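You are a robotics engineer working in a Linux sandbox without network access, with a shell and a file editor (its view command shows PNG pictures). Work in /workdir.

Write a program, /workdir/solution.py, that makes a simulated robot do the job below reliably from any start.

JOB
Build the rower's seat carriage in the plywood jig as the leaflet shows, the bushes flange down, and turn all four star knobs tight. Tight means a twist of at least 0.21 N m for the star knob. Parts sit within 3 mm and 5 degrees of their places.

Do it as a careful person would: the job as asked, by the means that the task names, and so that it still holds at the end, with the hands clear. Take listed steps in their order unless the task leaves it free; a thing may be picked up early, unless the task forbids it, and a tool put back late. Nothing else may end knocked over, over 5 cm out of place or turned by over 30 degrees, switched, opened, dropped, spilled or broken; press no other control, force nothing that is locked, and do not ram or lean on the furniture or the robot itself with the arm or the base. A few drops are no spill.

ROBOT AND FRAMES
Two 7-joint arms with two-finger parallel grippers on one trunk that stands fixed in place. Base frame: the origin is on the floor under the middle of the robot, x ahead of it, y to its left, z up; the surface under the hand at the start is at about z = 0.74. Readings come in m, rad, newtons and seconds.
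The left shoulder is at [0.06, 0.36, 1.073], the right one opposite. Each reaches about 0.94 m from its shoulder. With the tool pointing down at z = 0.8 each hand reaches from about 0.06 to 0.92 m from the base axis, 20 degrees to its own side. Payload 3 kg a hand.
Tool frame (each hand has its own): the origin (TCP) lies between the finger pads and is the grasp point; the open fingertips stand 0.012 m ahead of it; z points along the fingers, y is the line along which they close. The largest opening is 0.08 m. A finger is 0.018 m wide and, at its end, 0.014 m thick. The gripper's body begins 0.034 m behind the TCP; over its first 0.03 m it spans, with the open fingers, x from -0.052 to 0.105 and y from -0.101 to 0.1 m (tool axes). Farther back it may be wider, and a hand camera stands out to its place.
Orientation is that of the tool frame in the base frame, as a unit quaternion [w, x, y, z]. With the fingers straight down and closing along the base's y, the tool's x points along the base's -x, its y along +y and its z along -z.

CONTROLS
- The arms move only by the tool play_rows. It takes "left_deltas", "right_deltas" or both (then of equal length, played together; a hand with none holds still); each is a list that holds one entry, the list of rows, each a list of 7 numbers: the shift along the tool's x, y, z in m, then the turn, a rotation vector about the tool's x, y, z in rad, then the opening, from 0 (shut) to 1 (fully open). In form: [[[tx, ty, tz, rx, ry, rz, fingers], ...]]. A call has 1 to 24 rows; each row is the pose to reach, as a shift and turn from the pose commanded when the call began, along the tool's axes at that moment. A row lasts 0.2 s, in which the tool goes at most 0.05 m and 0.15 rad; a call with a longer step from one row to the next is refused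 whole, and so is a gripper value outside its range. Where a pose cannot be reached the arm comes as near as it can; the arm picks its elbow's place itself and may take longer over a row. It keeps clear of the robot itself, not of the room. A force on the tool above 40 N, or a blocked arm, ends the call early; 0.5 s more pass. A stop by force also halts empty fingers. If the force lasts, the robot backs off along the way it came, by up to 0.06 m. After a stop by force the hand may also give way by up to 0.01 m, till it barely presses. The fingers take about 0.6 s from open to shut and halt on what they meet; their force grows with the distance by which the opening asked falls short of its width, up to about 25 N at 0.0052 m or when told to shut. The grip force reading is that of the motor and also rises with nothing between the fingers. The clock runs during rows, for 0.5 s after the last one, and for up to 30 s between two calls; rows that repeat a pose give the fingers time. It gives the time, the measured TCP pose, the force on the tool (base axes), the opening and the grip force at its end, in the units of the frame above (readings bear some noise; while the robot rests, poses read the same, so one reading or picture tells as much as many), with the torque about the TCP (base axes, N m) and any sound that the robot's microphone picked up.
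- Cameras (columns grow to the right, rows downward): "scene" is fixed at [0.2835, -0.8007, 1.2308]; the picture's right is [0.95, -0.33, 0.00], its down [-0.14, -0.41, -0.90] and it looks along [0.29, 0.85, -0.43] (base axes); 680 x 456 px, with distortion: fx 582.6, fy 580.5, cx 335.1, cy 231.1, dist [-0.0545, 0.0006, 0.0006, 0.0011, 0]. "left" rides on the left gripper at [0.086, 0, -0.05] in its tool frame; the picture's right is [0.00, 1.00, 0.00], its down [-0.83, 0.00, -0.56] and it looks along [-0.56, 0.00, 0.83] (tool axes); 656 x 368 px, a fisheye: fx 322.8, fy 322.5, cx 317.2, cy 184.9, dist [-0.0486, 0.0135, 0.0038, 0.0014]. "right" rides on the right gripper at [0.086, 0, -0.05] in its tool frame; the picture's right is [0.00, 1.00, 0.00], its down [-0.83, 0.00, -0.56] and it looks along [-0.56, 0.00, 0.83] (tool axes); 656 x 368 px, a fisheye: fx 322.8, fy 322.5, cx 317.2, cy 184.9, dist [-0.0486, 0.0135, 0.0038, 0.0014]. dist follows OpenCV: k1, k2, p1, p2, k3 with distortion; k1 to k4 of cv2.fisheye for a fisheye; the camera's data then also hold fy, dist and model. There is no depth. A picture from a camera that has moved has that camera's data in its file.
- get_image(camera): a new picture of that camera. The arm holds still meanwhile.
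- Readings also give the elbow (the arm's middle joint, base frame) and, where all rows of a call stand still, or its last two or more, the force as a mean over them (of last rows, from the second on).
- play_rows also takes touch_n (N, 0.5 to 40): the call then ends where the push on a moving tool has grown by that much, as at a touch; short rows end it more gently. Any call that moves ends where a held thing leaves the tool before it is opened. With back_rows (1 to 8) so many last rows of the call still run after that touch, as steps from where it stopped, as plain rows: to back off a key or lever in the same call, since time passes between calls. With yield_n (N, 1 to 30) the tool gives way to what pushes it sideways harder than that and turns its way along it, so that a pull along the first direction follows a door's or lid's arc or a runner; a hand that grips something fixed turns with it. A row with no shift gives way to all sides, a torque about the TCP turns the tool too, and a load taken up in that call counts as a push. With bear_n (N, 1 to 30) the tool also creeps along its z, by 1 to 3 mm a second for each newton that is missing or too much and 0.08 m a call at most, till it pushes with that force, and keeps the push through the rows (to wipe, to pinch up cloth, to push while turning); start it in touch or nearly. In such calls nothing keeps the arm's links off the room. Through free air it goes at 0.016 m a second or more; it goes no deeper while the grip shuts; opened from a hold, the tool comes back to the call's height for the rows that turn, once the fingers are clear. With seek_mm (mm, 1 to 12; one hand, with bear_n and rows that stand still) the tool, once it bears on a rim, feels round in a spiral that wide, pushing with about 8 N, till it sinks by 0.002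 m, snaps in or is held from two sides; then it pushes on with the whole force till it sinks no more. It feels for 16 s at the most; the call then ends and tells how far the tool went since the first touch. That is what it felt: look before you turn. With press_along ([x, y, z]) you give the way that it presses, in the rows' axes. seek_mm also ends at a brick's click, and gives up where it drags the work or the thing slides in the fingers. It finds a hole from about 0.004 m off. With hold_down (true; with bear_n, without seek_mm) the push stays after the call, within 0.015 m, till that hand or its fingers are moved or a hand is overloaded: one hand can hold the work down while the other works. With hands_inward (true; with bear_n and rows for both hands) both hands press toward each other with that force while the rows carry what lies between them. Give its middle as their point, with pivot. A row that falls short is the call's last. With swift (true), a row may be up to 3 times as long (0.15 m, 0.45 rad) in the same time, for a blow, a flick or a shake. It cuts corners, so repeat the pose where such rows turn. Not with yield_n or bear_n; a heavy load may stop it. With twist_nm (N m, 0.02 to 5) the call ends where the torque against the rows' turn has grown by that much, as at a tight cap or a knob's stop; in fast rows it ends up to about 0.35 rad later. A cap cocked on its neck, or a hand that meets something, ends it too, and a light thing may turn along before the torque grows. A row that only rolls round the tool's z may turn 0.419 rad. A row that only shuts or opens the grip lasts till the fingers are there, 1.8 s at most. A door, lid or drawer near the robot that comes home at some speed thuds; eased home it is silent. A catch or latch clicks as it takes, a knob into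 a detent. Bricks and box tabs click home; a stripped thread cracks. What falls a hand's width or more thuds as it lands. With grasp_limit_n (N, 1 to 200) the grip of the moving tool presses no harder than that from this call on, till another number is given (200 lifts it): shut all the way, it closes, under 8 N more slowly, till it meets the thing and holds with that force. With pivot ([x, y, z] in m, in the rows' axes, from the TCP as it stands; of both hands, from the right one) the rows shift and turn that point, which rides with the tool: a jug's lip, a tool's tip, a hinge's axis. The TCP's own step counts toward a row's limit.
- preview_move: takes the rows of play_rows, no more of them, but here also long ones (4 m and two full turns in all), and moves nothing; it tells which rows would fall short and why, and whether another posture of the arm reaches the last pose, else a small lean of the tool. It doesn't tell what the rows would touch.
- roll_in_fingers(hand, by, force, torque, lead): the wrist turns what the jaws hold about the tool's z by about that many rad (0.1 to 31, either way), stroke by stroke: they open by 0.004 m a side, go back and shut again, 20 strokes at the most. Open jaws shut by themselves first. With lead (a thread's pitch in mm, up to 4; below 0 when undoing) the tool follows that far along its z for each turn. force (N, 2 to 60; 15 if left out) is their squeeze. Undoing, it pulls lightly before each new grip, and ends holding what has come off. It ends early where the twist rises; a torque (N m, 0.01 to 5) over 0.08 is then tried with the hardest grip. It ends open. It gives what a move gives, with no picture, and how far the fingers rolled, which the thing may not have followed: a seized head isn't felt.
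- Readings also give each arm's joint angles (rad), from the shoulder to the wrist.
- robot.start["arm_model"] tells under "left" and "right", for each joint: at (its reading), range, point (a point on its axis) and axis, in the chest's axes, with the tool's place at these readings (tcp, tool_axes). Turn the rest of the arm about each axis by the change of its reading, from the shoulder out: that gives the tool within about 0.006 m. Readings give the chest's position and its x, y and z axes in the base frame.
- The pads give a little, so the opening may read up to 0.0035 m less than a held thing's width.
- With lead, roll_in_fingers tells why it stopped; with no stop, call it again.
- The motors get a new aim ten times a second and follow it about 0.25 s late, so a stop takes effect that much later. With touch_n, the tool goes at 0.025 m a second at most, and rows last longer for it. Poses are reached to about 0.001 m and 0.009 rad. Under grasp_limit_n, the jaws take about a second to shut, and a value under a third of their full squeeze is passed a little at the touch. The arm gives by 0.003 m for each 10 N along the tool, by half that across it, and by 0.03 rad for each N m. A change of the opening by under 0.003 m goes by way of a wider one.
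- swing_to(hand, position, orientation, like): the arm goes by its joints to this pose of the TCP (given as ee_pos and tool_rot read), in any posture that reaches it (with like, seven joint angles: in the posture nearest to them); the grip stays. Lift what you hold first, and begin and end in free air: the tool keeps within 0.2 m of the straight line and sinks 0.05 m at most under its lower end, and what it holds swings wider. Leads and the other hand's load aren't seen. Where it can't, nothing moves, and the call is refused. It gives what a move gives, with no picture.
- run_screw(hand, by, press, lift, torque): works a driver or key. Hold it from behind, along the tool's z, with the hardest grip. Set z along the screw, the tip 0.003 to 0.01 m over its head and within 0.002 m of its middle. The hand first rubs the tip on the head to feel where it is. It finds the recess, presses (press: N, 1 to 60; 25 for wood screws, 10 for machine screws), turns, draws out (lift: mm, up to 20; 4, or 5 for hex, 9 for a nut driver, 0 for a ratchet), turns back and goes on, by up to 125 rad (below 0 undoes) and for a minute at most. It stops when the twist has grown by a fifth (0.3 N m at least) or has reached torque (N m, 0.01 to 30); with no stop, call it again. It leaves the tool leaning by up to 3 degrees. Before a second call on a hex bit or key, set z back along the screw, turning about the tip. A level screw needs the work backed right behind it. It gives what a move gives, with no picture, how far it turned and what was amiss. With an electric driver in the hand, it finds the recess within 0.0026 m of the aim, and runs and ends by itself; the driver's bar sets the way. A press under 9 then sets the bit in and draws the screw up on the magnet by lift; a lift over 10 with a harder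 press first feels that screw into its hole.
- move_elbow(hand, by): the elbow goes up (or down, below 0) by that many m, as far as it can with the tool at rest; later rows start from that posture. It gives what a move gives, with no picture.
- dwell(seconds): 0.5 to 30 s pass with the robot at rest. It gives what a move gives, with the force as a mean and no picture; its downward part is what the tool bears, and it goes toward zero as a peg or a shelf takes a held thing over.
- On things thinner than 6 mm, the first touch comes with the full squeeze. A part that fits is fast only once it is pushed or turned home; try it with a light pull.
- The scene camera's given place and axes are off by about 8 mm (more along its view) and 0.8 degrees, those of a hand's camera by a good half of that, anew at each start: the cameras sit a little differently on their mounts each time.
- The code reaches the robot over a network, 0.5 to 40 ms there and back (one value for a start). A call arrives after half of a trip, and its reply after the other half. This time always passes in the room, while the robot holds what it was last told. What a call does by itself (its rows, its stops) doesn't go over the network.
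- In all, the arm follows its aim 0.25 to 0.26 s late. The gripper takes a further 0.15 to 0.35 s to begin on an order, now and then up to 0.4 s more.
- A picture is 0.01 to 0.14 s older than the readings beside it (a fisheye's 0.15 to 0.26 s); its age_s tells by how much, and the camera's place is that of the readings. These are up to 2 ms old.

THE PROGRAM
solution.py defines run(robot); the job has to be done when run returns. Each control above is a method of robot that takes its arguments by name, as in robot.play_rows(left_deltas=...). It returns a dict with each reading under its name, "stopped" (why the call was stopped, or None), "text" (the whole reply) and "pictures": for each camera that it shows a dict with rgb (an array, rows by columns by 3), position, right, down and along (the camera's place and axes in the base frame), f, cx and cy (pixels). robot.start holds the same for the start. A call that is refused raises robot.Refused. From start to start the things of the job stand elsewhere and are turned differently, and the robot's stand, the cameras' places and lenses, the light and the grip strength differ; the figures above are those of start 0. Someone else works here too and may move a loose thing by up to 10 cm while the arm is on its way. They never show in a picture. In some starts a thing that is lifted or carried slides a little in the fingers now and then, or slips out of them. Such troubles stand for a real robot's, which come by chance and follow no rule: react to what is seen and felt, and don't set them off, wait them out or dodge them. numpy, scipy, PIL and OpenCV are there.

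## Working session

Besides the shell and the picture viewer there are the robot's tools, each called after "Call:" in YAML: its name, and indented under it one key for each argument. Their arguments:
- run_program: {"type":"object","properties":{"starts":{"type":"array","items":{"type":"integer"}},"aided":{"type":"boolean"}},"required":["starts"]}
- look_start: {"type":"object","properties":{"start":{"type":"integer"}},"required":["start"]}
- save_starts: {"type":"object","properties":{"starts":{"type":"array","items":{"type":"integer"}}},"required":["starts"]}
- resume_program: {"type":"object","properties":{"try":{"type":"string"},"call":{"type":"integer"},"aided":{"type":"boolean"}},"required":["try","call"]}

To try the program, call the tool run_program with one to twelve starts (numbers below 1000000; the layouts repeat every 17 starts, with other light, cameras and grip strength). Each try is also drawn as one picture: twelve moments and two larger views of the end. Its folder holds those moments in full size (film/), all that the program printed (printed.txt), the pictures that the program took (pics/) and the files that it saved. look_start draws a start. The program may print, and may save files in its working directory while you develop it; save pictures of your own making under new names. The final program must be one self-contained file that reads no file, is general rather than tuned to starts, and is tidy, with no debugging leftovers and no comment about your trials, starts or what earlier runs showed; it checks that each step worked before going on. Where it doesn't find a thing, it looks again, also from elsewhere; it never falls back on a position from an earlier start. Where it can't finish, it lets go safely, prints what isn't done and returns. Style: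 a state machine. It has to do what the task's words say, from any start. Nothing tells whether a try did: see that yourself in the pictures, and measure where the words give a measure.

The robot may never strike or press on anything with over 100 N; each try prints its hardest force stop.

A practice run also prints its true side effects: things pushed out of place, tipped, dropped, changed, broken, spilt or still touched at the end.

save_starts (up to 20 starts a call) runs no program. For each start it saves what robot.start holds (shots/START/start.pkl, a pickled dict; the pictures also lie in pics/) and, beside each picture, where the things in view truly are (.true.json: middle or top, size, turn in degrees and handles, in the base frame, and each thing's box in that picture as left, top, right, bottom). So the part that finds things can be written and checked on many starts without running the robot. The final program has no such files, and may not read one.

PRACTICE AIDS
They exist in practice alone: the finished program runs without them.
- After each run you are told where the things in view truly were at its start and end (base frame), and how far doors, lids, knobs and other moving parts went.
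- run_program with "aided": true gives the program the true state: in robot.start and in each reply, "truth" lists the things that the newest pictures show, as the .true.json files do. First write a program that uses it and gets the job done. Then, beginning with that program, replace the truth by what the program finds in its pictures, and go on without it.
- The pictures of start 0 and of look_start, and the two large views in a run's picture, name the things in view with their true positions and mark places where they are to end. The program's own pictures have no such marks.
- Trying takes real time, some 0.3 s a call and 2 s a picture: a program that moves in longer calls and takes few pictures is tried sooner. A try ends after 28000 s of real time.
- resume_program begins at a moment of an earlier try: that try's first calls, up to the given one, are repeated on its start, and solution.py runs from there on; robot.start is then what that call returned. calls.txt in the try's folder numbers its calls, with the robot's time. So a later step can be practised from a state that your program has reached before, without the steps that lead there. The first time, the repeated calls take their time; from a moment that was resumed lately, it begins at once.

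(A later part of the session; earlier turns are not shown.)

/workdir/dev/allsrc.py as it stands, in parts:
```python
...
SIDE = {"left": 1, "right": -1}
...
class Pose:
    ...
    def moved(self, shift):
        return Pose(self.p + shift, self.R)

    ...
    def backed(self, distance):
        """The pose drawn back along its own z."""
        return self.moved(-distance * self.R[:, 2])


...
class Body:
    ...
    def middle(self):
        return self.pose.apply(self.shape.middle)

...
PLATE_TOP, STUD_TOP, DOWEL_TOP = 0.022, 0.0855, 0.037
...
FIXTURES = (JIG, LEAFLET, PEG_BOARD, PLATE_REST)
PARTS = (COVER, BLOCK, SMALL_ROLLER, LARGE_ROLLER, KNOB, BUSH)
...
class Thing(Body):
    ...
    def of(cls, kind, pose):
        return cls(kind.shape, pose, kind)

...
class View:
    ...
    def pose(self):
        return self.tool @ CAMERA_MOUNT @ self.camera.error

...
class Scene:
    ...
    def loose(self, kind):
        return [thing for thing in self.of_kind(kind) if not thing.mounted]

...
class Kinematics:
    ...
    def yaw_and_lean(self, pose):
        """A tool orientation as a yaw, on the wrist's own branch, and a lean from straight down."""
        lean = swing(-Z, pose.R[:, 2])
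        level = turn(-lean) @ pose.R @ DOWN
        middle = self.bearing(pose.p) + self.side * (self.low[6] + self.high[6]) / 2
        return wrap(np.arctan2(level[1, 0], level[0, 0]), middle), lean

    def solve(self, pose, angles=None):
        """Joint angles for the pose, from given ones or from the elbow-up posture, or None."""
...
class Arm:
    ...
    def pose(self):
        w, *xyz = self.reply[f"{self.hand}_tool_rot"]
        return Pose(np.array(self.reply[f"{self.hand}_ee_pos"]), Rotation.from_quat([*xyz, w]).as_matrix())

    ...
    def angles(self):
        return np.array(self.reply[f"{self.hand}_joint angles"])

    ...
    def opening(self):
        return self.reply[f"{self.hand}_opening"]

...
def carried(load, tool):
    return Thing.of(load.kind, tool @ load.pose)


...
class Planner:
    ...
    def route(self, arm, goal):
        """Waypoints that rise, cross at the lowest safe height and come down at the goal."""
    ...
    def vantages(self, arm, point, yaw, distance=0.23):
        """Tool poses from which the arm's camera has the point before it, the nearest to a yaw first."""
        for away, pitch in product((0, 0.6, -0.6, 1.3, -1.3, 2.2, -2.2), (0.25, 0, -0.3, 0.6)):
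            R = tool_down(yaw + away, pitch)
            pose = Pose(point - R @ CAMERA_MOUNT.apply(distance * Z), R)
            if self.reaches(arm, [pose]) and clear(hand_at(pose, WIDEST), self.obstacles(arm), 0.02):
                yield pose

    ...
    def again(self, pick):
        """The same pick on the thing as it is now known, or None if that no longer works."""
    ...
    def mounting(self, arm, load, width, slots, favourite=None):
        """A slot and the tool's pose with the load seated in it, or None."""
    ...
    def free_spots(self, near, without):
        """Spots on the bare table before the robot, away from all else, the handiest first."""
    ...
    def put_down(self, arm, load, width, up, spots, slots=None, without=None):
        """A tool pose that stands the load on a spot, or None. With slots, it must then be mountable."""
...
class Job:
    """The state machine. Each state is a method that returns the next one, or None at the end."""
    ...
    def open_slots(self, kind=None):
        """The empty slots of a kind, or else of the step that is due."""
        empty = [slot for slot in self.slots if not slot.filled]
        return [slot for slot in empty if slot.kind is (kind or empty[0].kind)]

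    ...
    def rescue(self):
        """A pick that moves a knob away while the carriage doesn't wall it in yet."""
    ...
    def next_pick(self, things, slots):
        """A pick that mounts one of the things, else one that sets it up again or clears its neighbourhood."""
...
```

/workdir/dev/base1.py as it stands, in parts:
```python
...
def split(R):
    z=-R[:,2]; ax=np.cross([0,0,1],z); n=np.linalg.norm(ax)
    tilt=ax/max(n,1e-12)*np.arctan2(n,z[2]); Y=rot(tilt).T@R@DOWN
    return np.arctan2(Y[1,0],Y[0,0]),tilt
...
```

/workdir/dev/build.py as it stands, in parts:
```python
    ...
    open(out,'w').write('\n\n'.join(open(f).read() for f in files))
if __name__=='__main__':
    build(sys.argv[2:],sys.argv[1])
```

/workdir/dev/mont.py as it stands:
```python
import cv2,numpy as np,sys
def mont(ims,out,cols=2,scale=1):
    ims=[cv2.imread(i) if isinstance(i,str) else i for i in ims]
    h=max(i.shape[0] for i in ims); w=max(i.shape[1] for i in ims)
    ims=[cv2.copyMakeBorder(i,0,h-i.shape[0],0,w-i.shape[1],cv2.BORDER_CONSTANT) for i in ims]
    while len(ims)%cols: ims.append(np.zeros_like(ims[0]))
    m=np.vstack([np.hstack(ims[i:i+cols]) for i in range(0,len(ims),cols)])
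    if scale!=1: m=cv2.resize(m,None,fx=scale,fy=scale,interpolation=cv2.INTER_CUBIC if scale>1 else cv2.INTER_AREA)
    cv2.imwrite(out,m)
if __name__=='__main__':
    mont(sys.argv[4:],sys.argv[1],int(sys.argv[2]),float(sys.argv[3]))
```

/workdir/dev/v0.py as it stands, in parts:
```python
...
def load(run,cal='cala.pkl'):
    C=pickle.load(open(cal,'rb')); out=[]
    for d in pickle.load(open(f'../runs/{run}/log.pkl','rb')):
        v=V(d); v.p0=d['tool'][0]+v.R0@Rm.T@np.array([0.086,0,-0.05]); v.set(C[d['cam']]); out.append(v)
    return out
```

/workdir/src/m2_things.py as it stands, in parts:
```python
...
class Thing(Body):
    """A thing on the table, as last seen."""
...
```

```bash
cd /workdir/dev; cat > t5.py <<'E'
from util import *
class Rb:
    class Refused(Exception): pass
KINDS={k.name:k for k in FIXTURES+PARTS}
def mk(n):
    rb=Rb(); rb.start=pickle.load(open(f'/workdir/shots/{n}/start.pkl','rb')); job=Job(rb)
    job.scene.things=[Thing.of(KINDS[k],Pose(p,R)) for k,p,R in pickle.load(open(f'scene_{n}.pkl','rb'))]
    for a in job.arms: tele(a,a.park)
    return job
def tele(a,P):
    a.reply=dict(a.reply); q=a.kinematics.solve(P); a.aim=P
    if q is not None: a.reply[a.hand+'_joint angles']=q
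def go(job,a,P,tag,out):
    r=job.planner.route(a,P)
    if r is None: out.append(f'NOROUTE:{tag}')
    elif len(r)>3: out.append(f'via:{tag}')
    tele(a,P)
def play(job):
    out=[]
    for it in range(30):
        if all(s.filled for s in job.slots): break
        t=time.time(); slots=job.open_slots(); p=job.rescue(); res=bool(p); p=p or job.next_pick(job.scene.loose(slots[0].kind),slots)
        if not p: out.append('STUCK '+slots[0].kind.name); break
        a=p.arm
        if a is not job.arm: go(job,job.arm,job.arm.park,'park',out); job.arm=a
        yaw=a.kinematics.yaw_and_lean(p.tool)[0]; v=next(job.planner.vantages(a,p.thing.anchor,yaw+0.7*np.sign(-0.8*SIDE[a.hand]-yaw)),None)
        if v is None: out.append('novantage')
        else: go(job,a,v,'vantage',out)
        go(job,a,p.tool.backed(0.06),'hover',out)
        if not job.planner.again(p): out.append('AGAINFAIL')
        job.scene.things.remove(p.thing); a.load=p.load; a.reply=dict(a.reply); a.reply[a.hand+'_opening']=p.width; tele(a,p.tool.moved(0.03*Z))
        k=p.thing.kind; m=k is slots[0].kind and job.planner.mounting(a,a.load,p.width,slots); mg=round((p.opening-p.width-0.008)*1000)
        if m:
            slot,seat=m; go(job,a,seat.moved((STUD_TOP-slot.place[2]+0.022)*Z),'mount',out); th=carried(a.load,seat); th.mounted=slot.filled=True; a.load=None; job.scene.things.append(th); tele(a,seat.moved((0.87-seat.p[2])*Z))
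            out.append(k.name.split()[0][:2]+a.hand[0].upper()+(str(mg) if mg<12 else '')+('' if p.for_mounting else '*'))
        else:
            spots=job.planner.free_spots(a.aim.p,None)
            tool=next(filter(None,(job.planner.put_down(a,a.load,p.width,up,spots,sl) for up,sl in [(Z,job.open_slots(k)),*[(up,None) for up in k.stands]])),None)
            if tool is None: out.append('NOPUT'); break
            go(job,a,tool.moved(0.03*Z),'put',out); th=carried(a.load,tool); a.load=None; job.scene.things.append(th); tele(a,tool.backed(0.05))
            out.append(f"[{'rescue ' if res else ''}{k.name} {a.hand} m{mg} {p.thing.middle[:2].round(2)} tilt {np.degrees(np.arccos(-p.tool.R[2,2])):.0f}->{np.degrees(np.arccos(-tool.R[2,2])):.0f} at {th.middle[:2].round(2)} up {th.pose.R[2,2]:.1f} {time.time()-t:.0f}s]")
    return out
if __name__=='__main__':
    for n in sys.argv[1:]:
        t=time.time(); out=play(mk(n)); print(n,f'{time.time()-t:.0f}s',' '.join(out),flush=True)
E
(python3 t5.py 0 1 2 3 4 5 6 7 > o1.txt 2>&1 &) ; timeout 500 python3 t5.py 8 9 10 11 12 13 15 16 > o2.txt 2>&1; sleep 20; cat o1.txt o2.txt
```

```text
0 55s [rescue star knob left m5 [0.67 0.22] tilt 0->0 at [0.58 0.24] up 1.0 4s] buL buL buL NOROUTE:hover NOROUTE:put [bush left m12 [0.45 0.04] tilt 22->23 at [0.42 0.28] up 1.0 21s] NOROUTE:mount buL NOROUTE:park laR laR smR NOROUTE:vantage smR NOROUTE:park NOROUTE:vantage seL* NOROUTE:park NOROUTE:vantage via:mount coR NOROUTE:park stL stL stL [star knob left m12 [0.89 0.38] tilt 15->15 at [0.46 0.16] up 1.0 5s] NOROUTE:vantage NOROUTE:hover NOROUTE:mount stL
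1 91s buL buL buL [bush left m12 [0.65 0.47] tilt 0->0 at [ 0.62 -0.08] up 1.0 18s] NOROUTE:park NOROUTE:vantage buR NOROUTE:park laL NOROUTE:mount laR NOROUTE:hover [small roller right m12 [ 0.42 -0.02] tilt 30->30 at [ 0.5  -0.16] up 1.0 17s] NOROUTE:hover NOROUTE:mount smR NOROUTE:park novantage NOROUTE:hover NOROUTE:put [small roller left m12 [0.39 0.04] tilt 30->30 at [ 0.5  -0.16] up 1.0 28s] NOROUTE:park NOROUTE:vantage NOROUTE:hover NOROUTE:mount smR NOROUTE:park seL NOROUTE:park coR NOROUTE:park stL5 stL stL [star knob left m12 [0.78 0.27] tilt 0->0 at [ 0.54 -0.16] up 1.0 3s] NOROUTE:park via:hover NOROUTE:mount stR
2 13s buL buL buL buL NOROUTE:hover NOROUTE:mount laL laR smR NOROUTE:vantage NOROUTE:mount smR NOROUTE:park seL STUCK cover plate
3 33s buL buL NOROUTE:hover buL buL* NOROUTE:park laR NOROUTE:hover NOROUTE:put [large roller right m12 [ 0.48 -0.12] tilt 15->15 at [ 0.5 -0.2] up 1.0 10s] NOROUTE:mount laR smR smR [seat block right m5 [ 0.8  -0.05] tilt 15->15 at [ 0.58 -0.2 ] up 1.0 3s] seR STUCK cover plate
8 76s buL buL buL buL* NOROUTE:park laR NOROUTE:park laL smR NOROUTE:vantage NOROUTE:hover NOROUTE:put [small roller right m12 [ 0.46 -0.1 ] tilt 15->15 at [ 0.5  -0.16] up 1.0 19s] NOROUTE:hover NOROUTE:mount smR NOROUTE:park seL coR NOROUTE:park stL stL NOROUTE:vantage [star knob right m2 [ 0.82 -0.06] tilt 30->30 at [ 0.5  -0.08] up 1.0 8s] NOROUTE:park NOROUTE:vantage NOROUTE:hover NOROUTE:mount stL via:put [star knob left m12 [0.91 0.5 ] tilt 30->30 at [0.5  0.08] up 1.0 9s] NOROUTE:park NOROUTE:vantage NOROUTE:hover NOROUTE:mount stR
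/workdir/dev/t5.py:41: RuntimeWarning: invalid value encountered in arccos
  out.append(f"[{'rescue ' if res else ''}{k.name} {a.hand} m{mg} {p.thing.middle[:2].round(2)} tilt {np.degrees(np.arccos(-p.tool.R[2,2])):.0f}->{np.degrees(np.arccos(-tool.R[2,2])):.0f} at {th.middle[:2].round(2)} up {th.pose.R[2,2]:.1f} {time.time()-t:.0f}s]")
```

```bash
cd /workdir; pkill -f t5.py; ls; ls src dev; wc -l src/*.py; cat src/m0_head.py src/m1_geometry.py src/m2_things.py
```

```text
dev
pics
runs
shots
show.py
solution.py
src
start0
dev:
allsrc.py
ba0.py
ba1.py
ba2.py
base0.py
base1.py
build.py
cal0.pkl
cal1.pkl
cala.pkl
calb.pkl
calc.pkl
collect.py
mont.py
o1.txt
o2.txt
p.out
scene_0.pkl
scene_1.pkl
scene_10.pkl
scene_11.pkl
scene_12.pkl
scene_13.pkl
scene_15.pkl
scene_16.pkl
scene_2.pkl
scene_3.pkl
scene_4.pkl
scene_5.pkl
scene_6.pkl
scene_7.pkl
scene_8.pkl
scene_9.pkl
t1.py
t2.py
t3.py
t4.py
t5.py
trace.py
util.py
v0.py

src:
m0_head.py
m1_geometry.py
m2_things.py
m3_vision.py
m4_scene.py
m5_arm.py
m6_plan.py
m7_job.py
   26 src/m0_head.py
  209 src/m1_geometry.py
  235 src/m2_things.py
  230 src/m3_vision.py
  151 src/m4_scene.py
  167 src/m5_arm.py
  214 src/m6_plan.py
  291 src/m7_job.py
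 1523 total
"""Builds the rower's seat carriage in its jig.

The hand cameras are calibrated on the jig, and every thing on the table is found by matching
the edges of its model in several pictures. A state machine then takes the parts in the
leaflet's order: it picks each one, sets it up again first if it lies badly, mounts it and
checks the result. Lengths are in metres and angles in radians, in the robot's base frame.
"""
from dataclasses import dataclass, field
from functools import cached_property, lru_cache
from itertools import chain, islice, product

import cv2
import numpy as np
from scipy.spatial.transform import Rotation

TABLE_Z = 0.74
WIDEST = 0.08
HANDS = ("left", "right")
SIDE = {"left": 1, "right": -1}
X, Y, Z = np.eye(3)
FULL, HALF, QUARTER = 2 * np.pi, np.pi, np.pi / 2
DOWN = np.diag([-1.0, 1.0, -1.0])


class Trouble(Exception):
    """A step did not work; the state machine decides how to go on."""
# ---------------------------------------------------------------------------------------------
# Geometry

def turn(vector):
    """The rotation matrix of a rotation vector."""
    return cv2.Rodrigues(np.asarray(vector, float))[0]


def turn_vector(matrix):
    return Rotation.from_matrix(matrix).as_rotvec()


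def unit(vectors):
    return vectors / (np.linalg.norm(vectors, axis=-1, keepdims=True) + 1e-12)


def wrap(angle, middle=0.0):
    return (angle - middle + np.pi) % (2 * np.pi) - np.pi + middle


def swing(a, b):
    """The shortest rotation vector that takes the direction a to b."""
    axis = np.cross(a, b)
    return unit(axis) * np.arctan2(np.linalg.norm(axis), np.dot(a, b))


def angle_between(a, b):
    return np.arccos(np.clip(np.dot(a, b), -1, 1))


@dataclass(frozen=True, eq=False)
class Pose:
    p: np.ndarray
    R: np.ndarray = field(default_factory=lambda: np.eye(3))

    def __matmul__(self, other):
        return Pose(self.apply(other.p), self.R @ other.R)

    def inverse(self):
        return Pose(-self.R.T @ self.p, self.R.T)

    def apply(self, points):
        return points @ self.R.T + self.p

    def local(self, points):
        return (points - self.p) @ self.R

    def moved(self, shift):
        return Pose(self.p + shift, self.R)

    def turned(self, vector, about):
        rotation = turn(vector)
        return Pose(about + rotation @ (self.p - about), rotation @ self.R)

    def backed(self, distance):
        """The pose drawn back along its own z."""
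        return self.moved(-distance * self.R[:, 2])


def tool_down(yaw=0.0, pitch=0.0):
    """A tool orientation with the fingers down; a positive pitch raises the camera's side."""
    return turn(yaw * Z) @ turn(pitch * Y) @ DOWN


def circle(radius, x=0.0, y=0.0, corners=40):
    angles = np.arange(corners) * 2 * np.pi / corners
    return np.column_stack([x + radius * np.cos(angles), y + radius * np.sin(angles)])


def rectangle(x0, x1, y0, y1):
    return np.array([[x0, y0], [x1, y0], [x1, y1], [x0, y1]])


def rounded(outline, radius):
    """A convex outline with its corners rounded."""
    points = []
    for before, corner, after in zip(np.roll(outline, 1, 0), outline, np.roll(outline, -1, 0)):
        a, b = unit(before - corner), unit(after - corner)
        half = angle_between(a, b) / 2
        centre = corner + unit(a + b) * radius / np.sin(half)
        angles = np.arctan2(a[0], -a[1]) + np.linspace(0, np.pi - 2 * half, 5)
        points += list(centre + radius * np.column_stack([np.cos(angles), np.sin(angles)]))
    return np.array(points)


def walk(outline, spacing):
    """Evenly spread points on an anticlockwise outline, with their outward normals."""
    sides = np.roll(outline, -1, 0) - outline
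    lengths = np.linalg.norm(sides, axis=1)
    ends = np.cumsum(lengths)
    count = max(10, int(ends[-1] / spacing))
    way = (np.arange(count) + 0.5) * ends[-1] / count
    side = np.searchsorted(ends, way)
    along = unit(sides)[side]
    points = outline[side] + along * (way - ends[side] + lengths[side])[:, None]
    return np.pad(points, ((0, 0), (0, 1))), np.cross(np.pad(along, ((0, 0), (0, 1))), Z)


class Solid:
    """A prism along z over an outline, with bevelled rims and through holes if given.

    Its edges are rows of point, tangent, the normals of the two faces that meet there, and the
    weight that the edge has when both faces are in view. Distances and shadows use its hull.
    """

    def __init__(self, outline, z0, z1, bevel=0.0, holes=(), spacing=0.003):
        self.z0, self.z1 = z0, z1
        hull = cv2.convexHull(outline.astype(np.float32))[:, 0].astype(float)
        sides = unit(np.roll(hull, -1, 0) - hull)
        self.normals = sides[::1 + len(hull) // 21, ::-1] * [1, -1]
        self.offsets = (hull @ self.normals.T).max(0)
        self.corners = np.array([[*point, z] for point in outline[::1 + len(outline) // 21]
                                 for z in (z0, z1)])
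        rows = []
        points, out = walk(outline, spacing)
        for z, up in ((z0, -Z), (z1, Z)):
            along = np.cross(Z, out)
            if bevel:
                slope = unit(out + up)
                rows.append((points + z * Z - bevel * out, along, up, slope, 0.5))
                rows.append((points + z * Z - bevel * up, along, slope, out, 0.0))
            else:
                rows.append((points + z * Z, along, up, out, 0.5))
            for hole in holes:
                rim, across = walk(hole, min(spacing, 0.003))
                rows.append((rim + z * Z, np.cross(Z, across), up, up, 1.0))
        faces = np.cross(np.pad(unit(np.roll(outline, -1, 0) - outline), ((0, 0), (0, 1))), Z)
        before = np.roll(faces, 1, 0)
        sharp = 0.5 * ((faces * before).sum(1, keepdims=True) < 0.5)
        count = int((z1 - z0) / spacing)
        for z in z0 + (np.arange(count) + 0.5) * (z1 - z0) / max(count, 1):
            rows.append((np.pad(outline, ((0, 0), (0, 1))) + z * Z, Z, before, faces, sharp))
        self.edges = np.vstack([
            np.hstack([np.broadcast_to(part, (len(row[0]), 3 if i < 4 else 1))
                       for i, part in enumerate(row)]) for row in rows])

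    def distance(self, points):
        side = (points[:, :2] @ self.normals.T - self.offsets).max(1)
        end = np.maximum(self.z0 - points[:, 2], points[:, 2] - self.z1)
        return (np.hypot(np.maximum(side, 0), np.maximum(end, 0))
                + np.minimum(np.maximum(side, end), 0))

    def hides(self, points, eye, shrink):
        """Which of the points the solid, made smaller all round, hides from the eye."""
        rays = eye - points
        slope = np.hstack([rays[:, :2] @ self.normals.T, rays[:, 2:], -rays[:, 2:]]) + 1e-12
        room = np.hstack([self.offsets - points[:, :2] @ self.normals.T,
                          self.z1 - points[:, 2:], points[:, 2:] - self.z0]) - shrink
        way = room / slope
        enter = np.where(slope < 0, way, 0).max(1, initial=0)
        return enter < np.where(slope > 0, way, 1).min(1, initial=1)


class Shape:
    """A rigid body made of solids."""

    def __init__(self, *solids, marks=()):
        self.solids = solids
        self.corners = np.vstack([solid.corners for solid in solids])
        self.middle = (self.corners.min(0) + self.corners.max(0)) / 2
        self.radius = np.linalg.norm(self.corners - self.middle, axis=1).max()
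        self.edges = np.vstack([solid.edges for solid in solids] + list(marks))
        cells = np.unique(np.round(self.edges[:, :3] / 0.005), axis=0, return_index=True)[1]
        cores = [solid.corners.mean(0) for solid in solids]
        self.points = np.vstack([self.corners, self.edges[cells, :3], cores])

    def distance(self, points):
        return np.min([solid.distance(points) for solid in self.solids], axis=0)

    def hides(self, points, eye, shrink):
        return np.any([solid.hides(points, eye, shrink) for solid in self.solids], axis=0)

    def edges_seen(self, eye):
        """Points, tangents and weights of the edges that show from the eye."""
        rays = eye - self.edges[:, :3]
        first = np.einsum("ij,ij->i", rays, self.edges[:, 6:9]) > 0
        second = np.einsum("ij,ij->i", rays, self.edges[:, 9:12]) > 0
        weights = (first != second) + (first & second) * self.edges[:, 12]
        shown = np.flatnonzero(weights)
        if len(self.solids) > 1:
            shown = shown[~self.hides(self.edges[shown, :3], eye, 0.0006)]
        return self.edges[shown, :3], self.edges[shown, 3:6], weights[shown]


@dataclass(eq=False)
class Body:
    """A shape at a pose."""
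    shape: Shape
    pose: Pose

    @property
    def middle(self):
        return self.pose.apply(self.shape.middle)

    def distance(self, points):
        return self.shape.distance(self.pose.local(points))

    def gap(self, other, enough=0.03):
        """The distance to another body; beyond what is enough, just that."""
        gap = enough
        for a, b in ((self, other), (other, self)):
            if b.distance(a.middle[None])[0] > a.shape.radius + enough:
                return enough
        for a, b in ((self, other), (other, self)):
            points = a.pose.apply(a.shape.points)
            points = points[np.linalg.norm(points - b.middle, axis=1) < b.shape.radius + enough]
            if len(points):
                gap = min(gap, b.distance(points).min())
        return gap
# ---------------------------------------------------------------------------------------------
# The things of the job. A frame's origin is in the middle of the underside, with z up; the
# plates' x points to their wide side.

PLATE_OUTLINE = rounded(np.array([[-0.06, -0.07], [0.008, -0.105], [0.06, -0.105], [0.06, 0.105],
                                  [0.008, 0.105], [-0.06, 0.07]]), 0.006)
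WIDE_STUDS = ((0.028, 0.075), (0.028, -0.075))
NARROW_STUDS = ((-0.038, 0.048), (-0.038, -0.048))
STUDS = WIDE_STUDS + NARROW_STUDS
DOWELS = ((0.044, 0.026), (0.044, -0.026))
PLATE_TOP, STUD_TOP, DOWEL_TOP = 0.022, 0.0855, 0.037
BUSH_HEIGHT, FLANGE, COVER_THICKNESS = 0.052, 0.002, 0.004
THREAD_PITCH = 0.00125


def star():
    angles = np.arange(48) * np.pi / 24
    radii = 0.0144 + 0.0016 * np.cos(6 * angles)
    return np.column_stack([radii * np.cos(angles), radii * np.sin(angles)])


def jig_shape():
    stops = [(0.061, 0.077, 0.056, 0.095), (-0.077, -0.061, 0.025, 0.062),
             (0.014, 0.052, 0.106, 0.122)]
    screws = [circle(0.004, 0.0007 + 0.072 * a, 0.116 * b) for a, b in product((-1, 1), repeat=2)]
    return Shape(
        Solid(rectangle(-0.083, 0.084, -0.127, 0.127), 0, 0.012, holes=screws, spacing=0.007),
        Solid(PLATE_OUTLINE, 0.012, PLATE_TOP, spacing=0.005),
        *[Solid(rectangle(x0, x1, *sorted((side * y0, side * y1))), 0.012, PLATE_TOP, spacing=0.008)
          for x0, x1, y0, y1 in stops for side in (-1, 1)],
        *[Solid(circle(0.004, *at, corners=16), PLATE_TOP, STUD_TOP, spacing=0.007) for at in STUDS],
        *[Solid(circle(0.003, *at, corners=8), PLATE_TOP, DOWEL_TOP, spacing=0.02) for at in DOWELS])


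LEAFLET_FACE = Pose(np.array([-0.089, 0, 0]), np.array([[0, 0.505, -0.863], [0, 0.863, 0.505], [1, 0, 0]]))


def on_leaflet(*points):
    return LEAFLET_FACE.apply(np.pad(points, ((0, 0), (0, 1)), constant_values=0.001))


def leaflet_shape():
    """The leaflet on its stand, with two of the outlines that are printed on it."""
    marks = []
    for outline in (rectangle(0, 0.205, 0.007, 0.096),
                    np.array([[0.062, 0.012], [0.145, 0.012], [0.164, 0.05], [0.164, 0.081],
                              [0.042, 0.081], [0.042, 0.05]])):
        points, out = walk(outline, 0.006)
        marks.append(np.hstack([LEAFLET_FACE.apply(points), np.cross(Z, out) @ LEAFLET_FACE.R.T,
                                np.tile(np.r_[LEAFLET_FACE.R[:, 2], LEAFLET_FACE.R[:, 2], 1], (len(out), 1))]))
    return Shape(Solid(np.array([[-0.089, 0], [0.104, 0], [0.066, 0.265]]), -0.214, 0.214, spacing=0.012),
                 marks=marks)


@lru_cache(maxsize=None)
def hand_shape(opening_mm):
    """Fingers, gripper body and camera in the tool's frame."""
    half = opening_mm / 2000
    fingers = [Solid(rectangle(-width, width, *sorted((side * half, side * (half + depth)))), z0, z1)
               for side in (-1, 1)
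               for width, depth, z0, z1 in ((0.009, 0.015, -0.006, 0.012), (0.011, 0.026, -0.036, -0.006))]
    return Shape(*fingers,
                 Solid(rectangle(-0.052, 0.04, -0.101, 0.101), -0.11, -0.034, spacing=0.008),
                 Solid(rectangle(0.04, 0.105, -0.02, 0.02), -0.10, -0.034, spacing=0.006))


@dataclass(frozen=True)
class Rest:
    """A way to lie on a level surface: a turn from upright, and the yaw after which it repeats."""
    tip: tuple
    period: float


@dataclass(frozen=True, eq=False)
class Hold:
    """A place for the fingers: the tool's pose on the part, and the part's width there."""
    tool: Pose
    width: float
    mounts: bool


@dataclass(frozen=True, eq=False)
class Kind:
    """A sort of thing: its shape, the paints at some of its points and the ways it can lie.

    A part also has the turns that leave it as it is, its holds, and the directions that may
    point up when it is put down, the best first.
    """
    name: str
    count: int
    shape: Shape
    swatch: np.ndarray
    paints: np.ndarray
    rests: tuple
    symmetries: tuple = ()
    holds: tuple = ()
    stands: tuple = (Z,)

    @property
    def large(self):
        return self.shape.radius > 0.045

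    def resting(self, rest, yaw, spot):
        """The pose in a rest, with the swatch's first point over a spot on the support."""
        R = turn(yaw * Z) @ turn(rest.tip)
        offset = -(R @ self.swatch[0])
        offset[2] = -(self.shape.corners @ R[2]).min()
        return Pose(spot + offset, R)


RED, BLUE, BLACK, WOOD, PALE, GREY, NEAR_EDGE, BARE = 1 << np.arange(8)


def swatch(*patches):
    """Points and paints from patches, each a paint and its points."""
    return (np.vstack([points for _, points in patches]),
            np.concatenate([np.full(len(points), paint) for paint, points in patches]))


def grid(half_x, half_y, z):
    return np.array([[a * half_x, b * half_y, z] for a, b in product((0, -1, 1), repeat=2)])


def on_axis(*heights):
    return np.outer(heights, Z)


def upright(period):
    return Rest((0, 0, 0), period)


def spins(count, height=None):
    """Equal turns about z; with a height, also each of them with the part upside down."""
    turns = [Pose(np.zeros(3), turn(FULL * i / count * Z)) for i in range(count)]
    return tuple(turns + ([Pose(height * Z, turn(HALF * Y)) @ spin for spin in turns] if height else []))


def hold(point, width, yaw=0.0, roll=0.0, mounts=False):
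    return Hold(Pose(np.array(point), turn(roll * X) @ tool_down(yaw)), width, mounts)


def roller(name, radius, *patches):
    return Kind(name, 2, Shape(Solid(circle(radius), 0, 0.0488, bevel=0.0012, holes=[circle(0.0075)])),
                *swatch(*patches), (upright(0), Rest((0, QUARTER, 0), FULL)),
                spins(24, 0.0488), (hold((0, 0, 0.037), 2 * radius, mounts=True),))


JIG = Kind("jig", 1, jig_shape(),
           *swatch((BLACK, grid(0.045, 0.06, PLATE_TOP)), (WOOD, grid(0.072, 0.11, 0.012)[[4, 5, 7, 8]])),
           (upright(FULL),))
LEAFLET = Kind("leaflet", 1, leaflet_shape(),
               *swatch((RED, on_leaflet((-0.095, 0.026), (-0.138, 0.038))),
                       (BLACK, on_leaflet((0.103, 0.048), (0.059, 0.063), (0.075, 0.024))),
                       (PALE, on_leaflet((-0.02, 0.03), (0.02, 0.03)))),
               (Rest((QUARTER, 0, 0), FULL),))
PEG_BOARD = Kind("peg board", 1,
                 Shape(Solid(rectangle(-0.06, 0.06, -0.125, 0.125), 0, 0.009, spacing=0.008),
                       *[Solid(circle(0.004, 0.0333, y, 8), 0.009, 0.024, spacing=0.005)
                         for y in (-0.09, -0.03, 0.03, 0.09)]),
                 *swatch((WOOD, grid(0.052, 0.117, 0.009))), (upright(FULL),))
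PLATE_REST = Kind("plate rest", 1,
                  Shape(Solid(rectangle(-0.04, 0.04, -0.026, 0.026), 0, 0.004, spacing=0.005),
                        *[Solid(rectangle(-0.05, 0.05, y, y + 0.01), 0, 0.012, spacing=0.005)
                          for y in (-0.036, 0.026)]),
                  *swatch((WOOD, grid(0.035, 0.03, 0.008))), (upright(HALF),))
BUSH = Kind("bush", 4,
            Shape(Solid(circle(0.007), 0, BUSH_HEIGHT, holes=[circle(0.0045)]), Solid(circle(0.011), 0, FLANGE)),
            *swatch((GREY | NEAR_EDGE, on_axis(0.044, 0.048, 0.038)), (NEAR_EDGE, on_axis(0.002))),
            (upright(0), Rest((0, QUARTER + 0.08, 0), FULL), Rest((0, HALF, 0), 0)),
            spins(24), (hold((0, 0, 0.04), 0.014, mounts=True), hold((0, 0, 0.014), 0.014)),
            (Z, unit(X - 0.08 * Z), unit(-X - 0.08 * Z)))
LARGE_ROLLER = roller("large roller", 0.022, (GREY | NEAR_EDGE, on_axis(0.04)), (PALE, on_axis(0.01, 0.02)))
SMALL_ROLLER = roller("small roller", 0.014, (RED, on_axis(0.025, 0.015, 0.005)))
BLOCK = Kind("seat block", 1,
             Shape(Solid(rectangle(-0.011, 0.011, -0.04, 0.04), 0, 0.051,
                         holes=[circle(0.0035, 0, y) for _, y in DOWELS], spacing=0.004)),
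             *swatch((BLUE, grid(0.005, 0.034, 0.025))),
             (upright(HALF), Rest((0, QUARTER, 0), HALF), Rest((QUARTER, 0, 0), HALF)),
             spins(2, 0.051),
             (hold((0, 0, 0.039), 0.022, QUARTER, mounts=True), hold((0, 0.026, 0.039), 0.022, QUARTER),
              hold((0, -0.026, 0.039), 0.022, QUARTER), hold((0, 0.026, 0.0255), 0.051, roll=-QUARTER)),
             (Z, Y, -Y))
COVER = Kind("cover plate", 1,
             Shape(Solid(PLATE_OUTLINE, 0, COVER_THICKNESS, holes=[circle(0.0047, *at) for at in STUDS],
                         spacing=0.007),
                   Solid(rounded(rectangle(-0.0065, 0.0115, -0.024, 0.024), 0.003), COVER_THICKNESS, 0.022,
                         spacing=0.004)),
             *swatch((BLACK | NEAR_EDGE, grid(0.004, 0.02, 0.02) + 0.0025 * X),
                     (GREY, grid(0.04, 0.06, COVER_THICKNESS)[1:])),
             (upright(FULL),), spins(1),
             (*[hold((0.0025, 0, 0.0185), 0.018, yaw, mounts=True) for yaw in (QUARTER, -QUARTER)],
              *[hold((0.0025, 0, 0.0185), 0.048, yaw) for yaw in (0, HALF)]))
KNOB = Kind("star knob", 4, Shape(Solid(star(), 0.01, 0.022), Solid(circle(0.009), 0, 0.01)),
            *swatch((BLACK, grid(0.007, 0.007, 0.019))),
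            (upright(FULL / 6), Rest((0.6, 0, 0), FULL), Rest((1.1, 0, 0), FULL), Rest((QUARTER, 0, 0), FULL),
             Rest((HALF, 0, 0), FULL / 6)),
            spins(6), (hold((0, 0, 0.018), 0.0285, mounts=True), hold((0, 0, 0.017), 0.031, QUARTER)))
FIXTURES = (JIG, LEAFLET, PEG_BOARD, PLATE_REST)
PARTS = (COVER, BLOCK, SMALL_ROLLER, LARGE_ROLLER, KNOB, BUSH)


@dataclass(eq=False)
class Thing(Body):
    """A thing on the table, as last seen."""
    kind: Kind = None
    score: float = 0.0
    mounted: bool = False

    @classmethod
    def of(cls, kind, pose):
        return cls(kind.shape, pose, kind)

    @property
    def anchor(self):
        return self.pose.apply(self.kind.swatch[0])


@dataclass(eq=False)
class Slot:
    """A part's place on the jig, and how far above it the part first meets a stud or dowel."""
    kind: Kind
    place: np.ndarray
    entry: float
    filled: bool = False


def leaflet_steps():
    """The slots, step by step in the leaflet's order."""
    steps = ((BUSH, STUDS, PLATE_TOP, STUD_TOP),
             (LARGE_ROLLER, WIDE_STUDS, PLATE_TOP + FLANGE, STUD_TOP),
             (SMALL_ROLLER, NARROW_STUDS, PLATE_TOP + FLANGE, STUD_TOP),
             (BLOCK, [np.mean(DOWELS, axis=0)], PLATE_TOP, DOWEL_TOP),
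             (COVER, [(0, 0)], PLATE_TOP + BUSH_HEIGHT, STUD_TOP),
             (KNOB, STUDS, PLATE_TOP + BUSH_HEIGHT + COVER_THICKNESS, STUD_TOP))
    return [Slot(kind, np.array([*at, seat]), top - seat) for kind, places, seat, top in steps for at in places]
```

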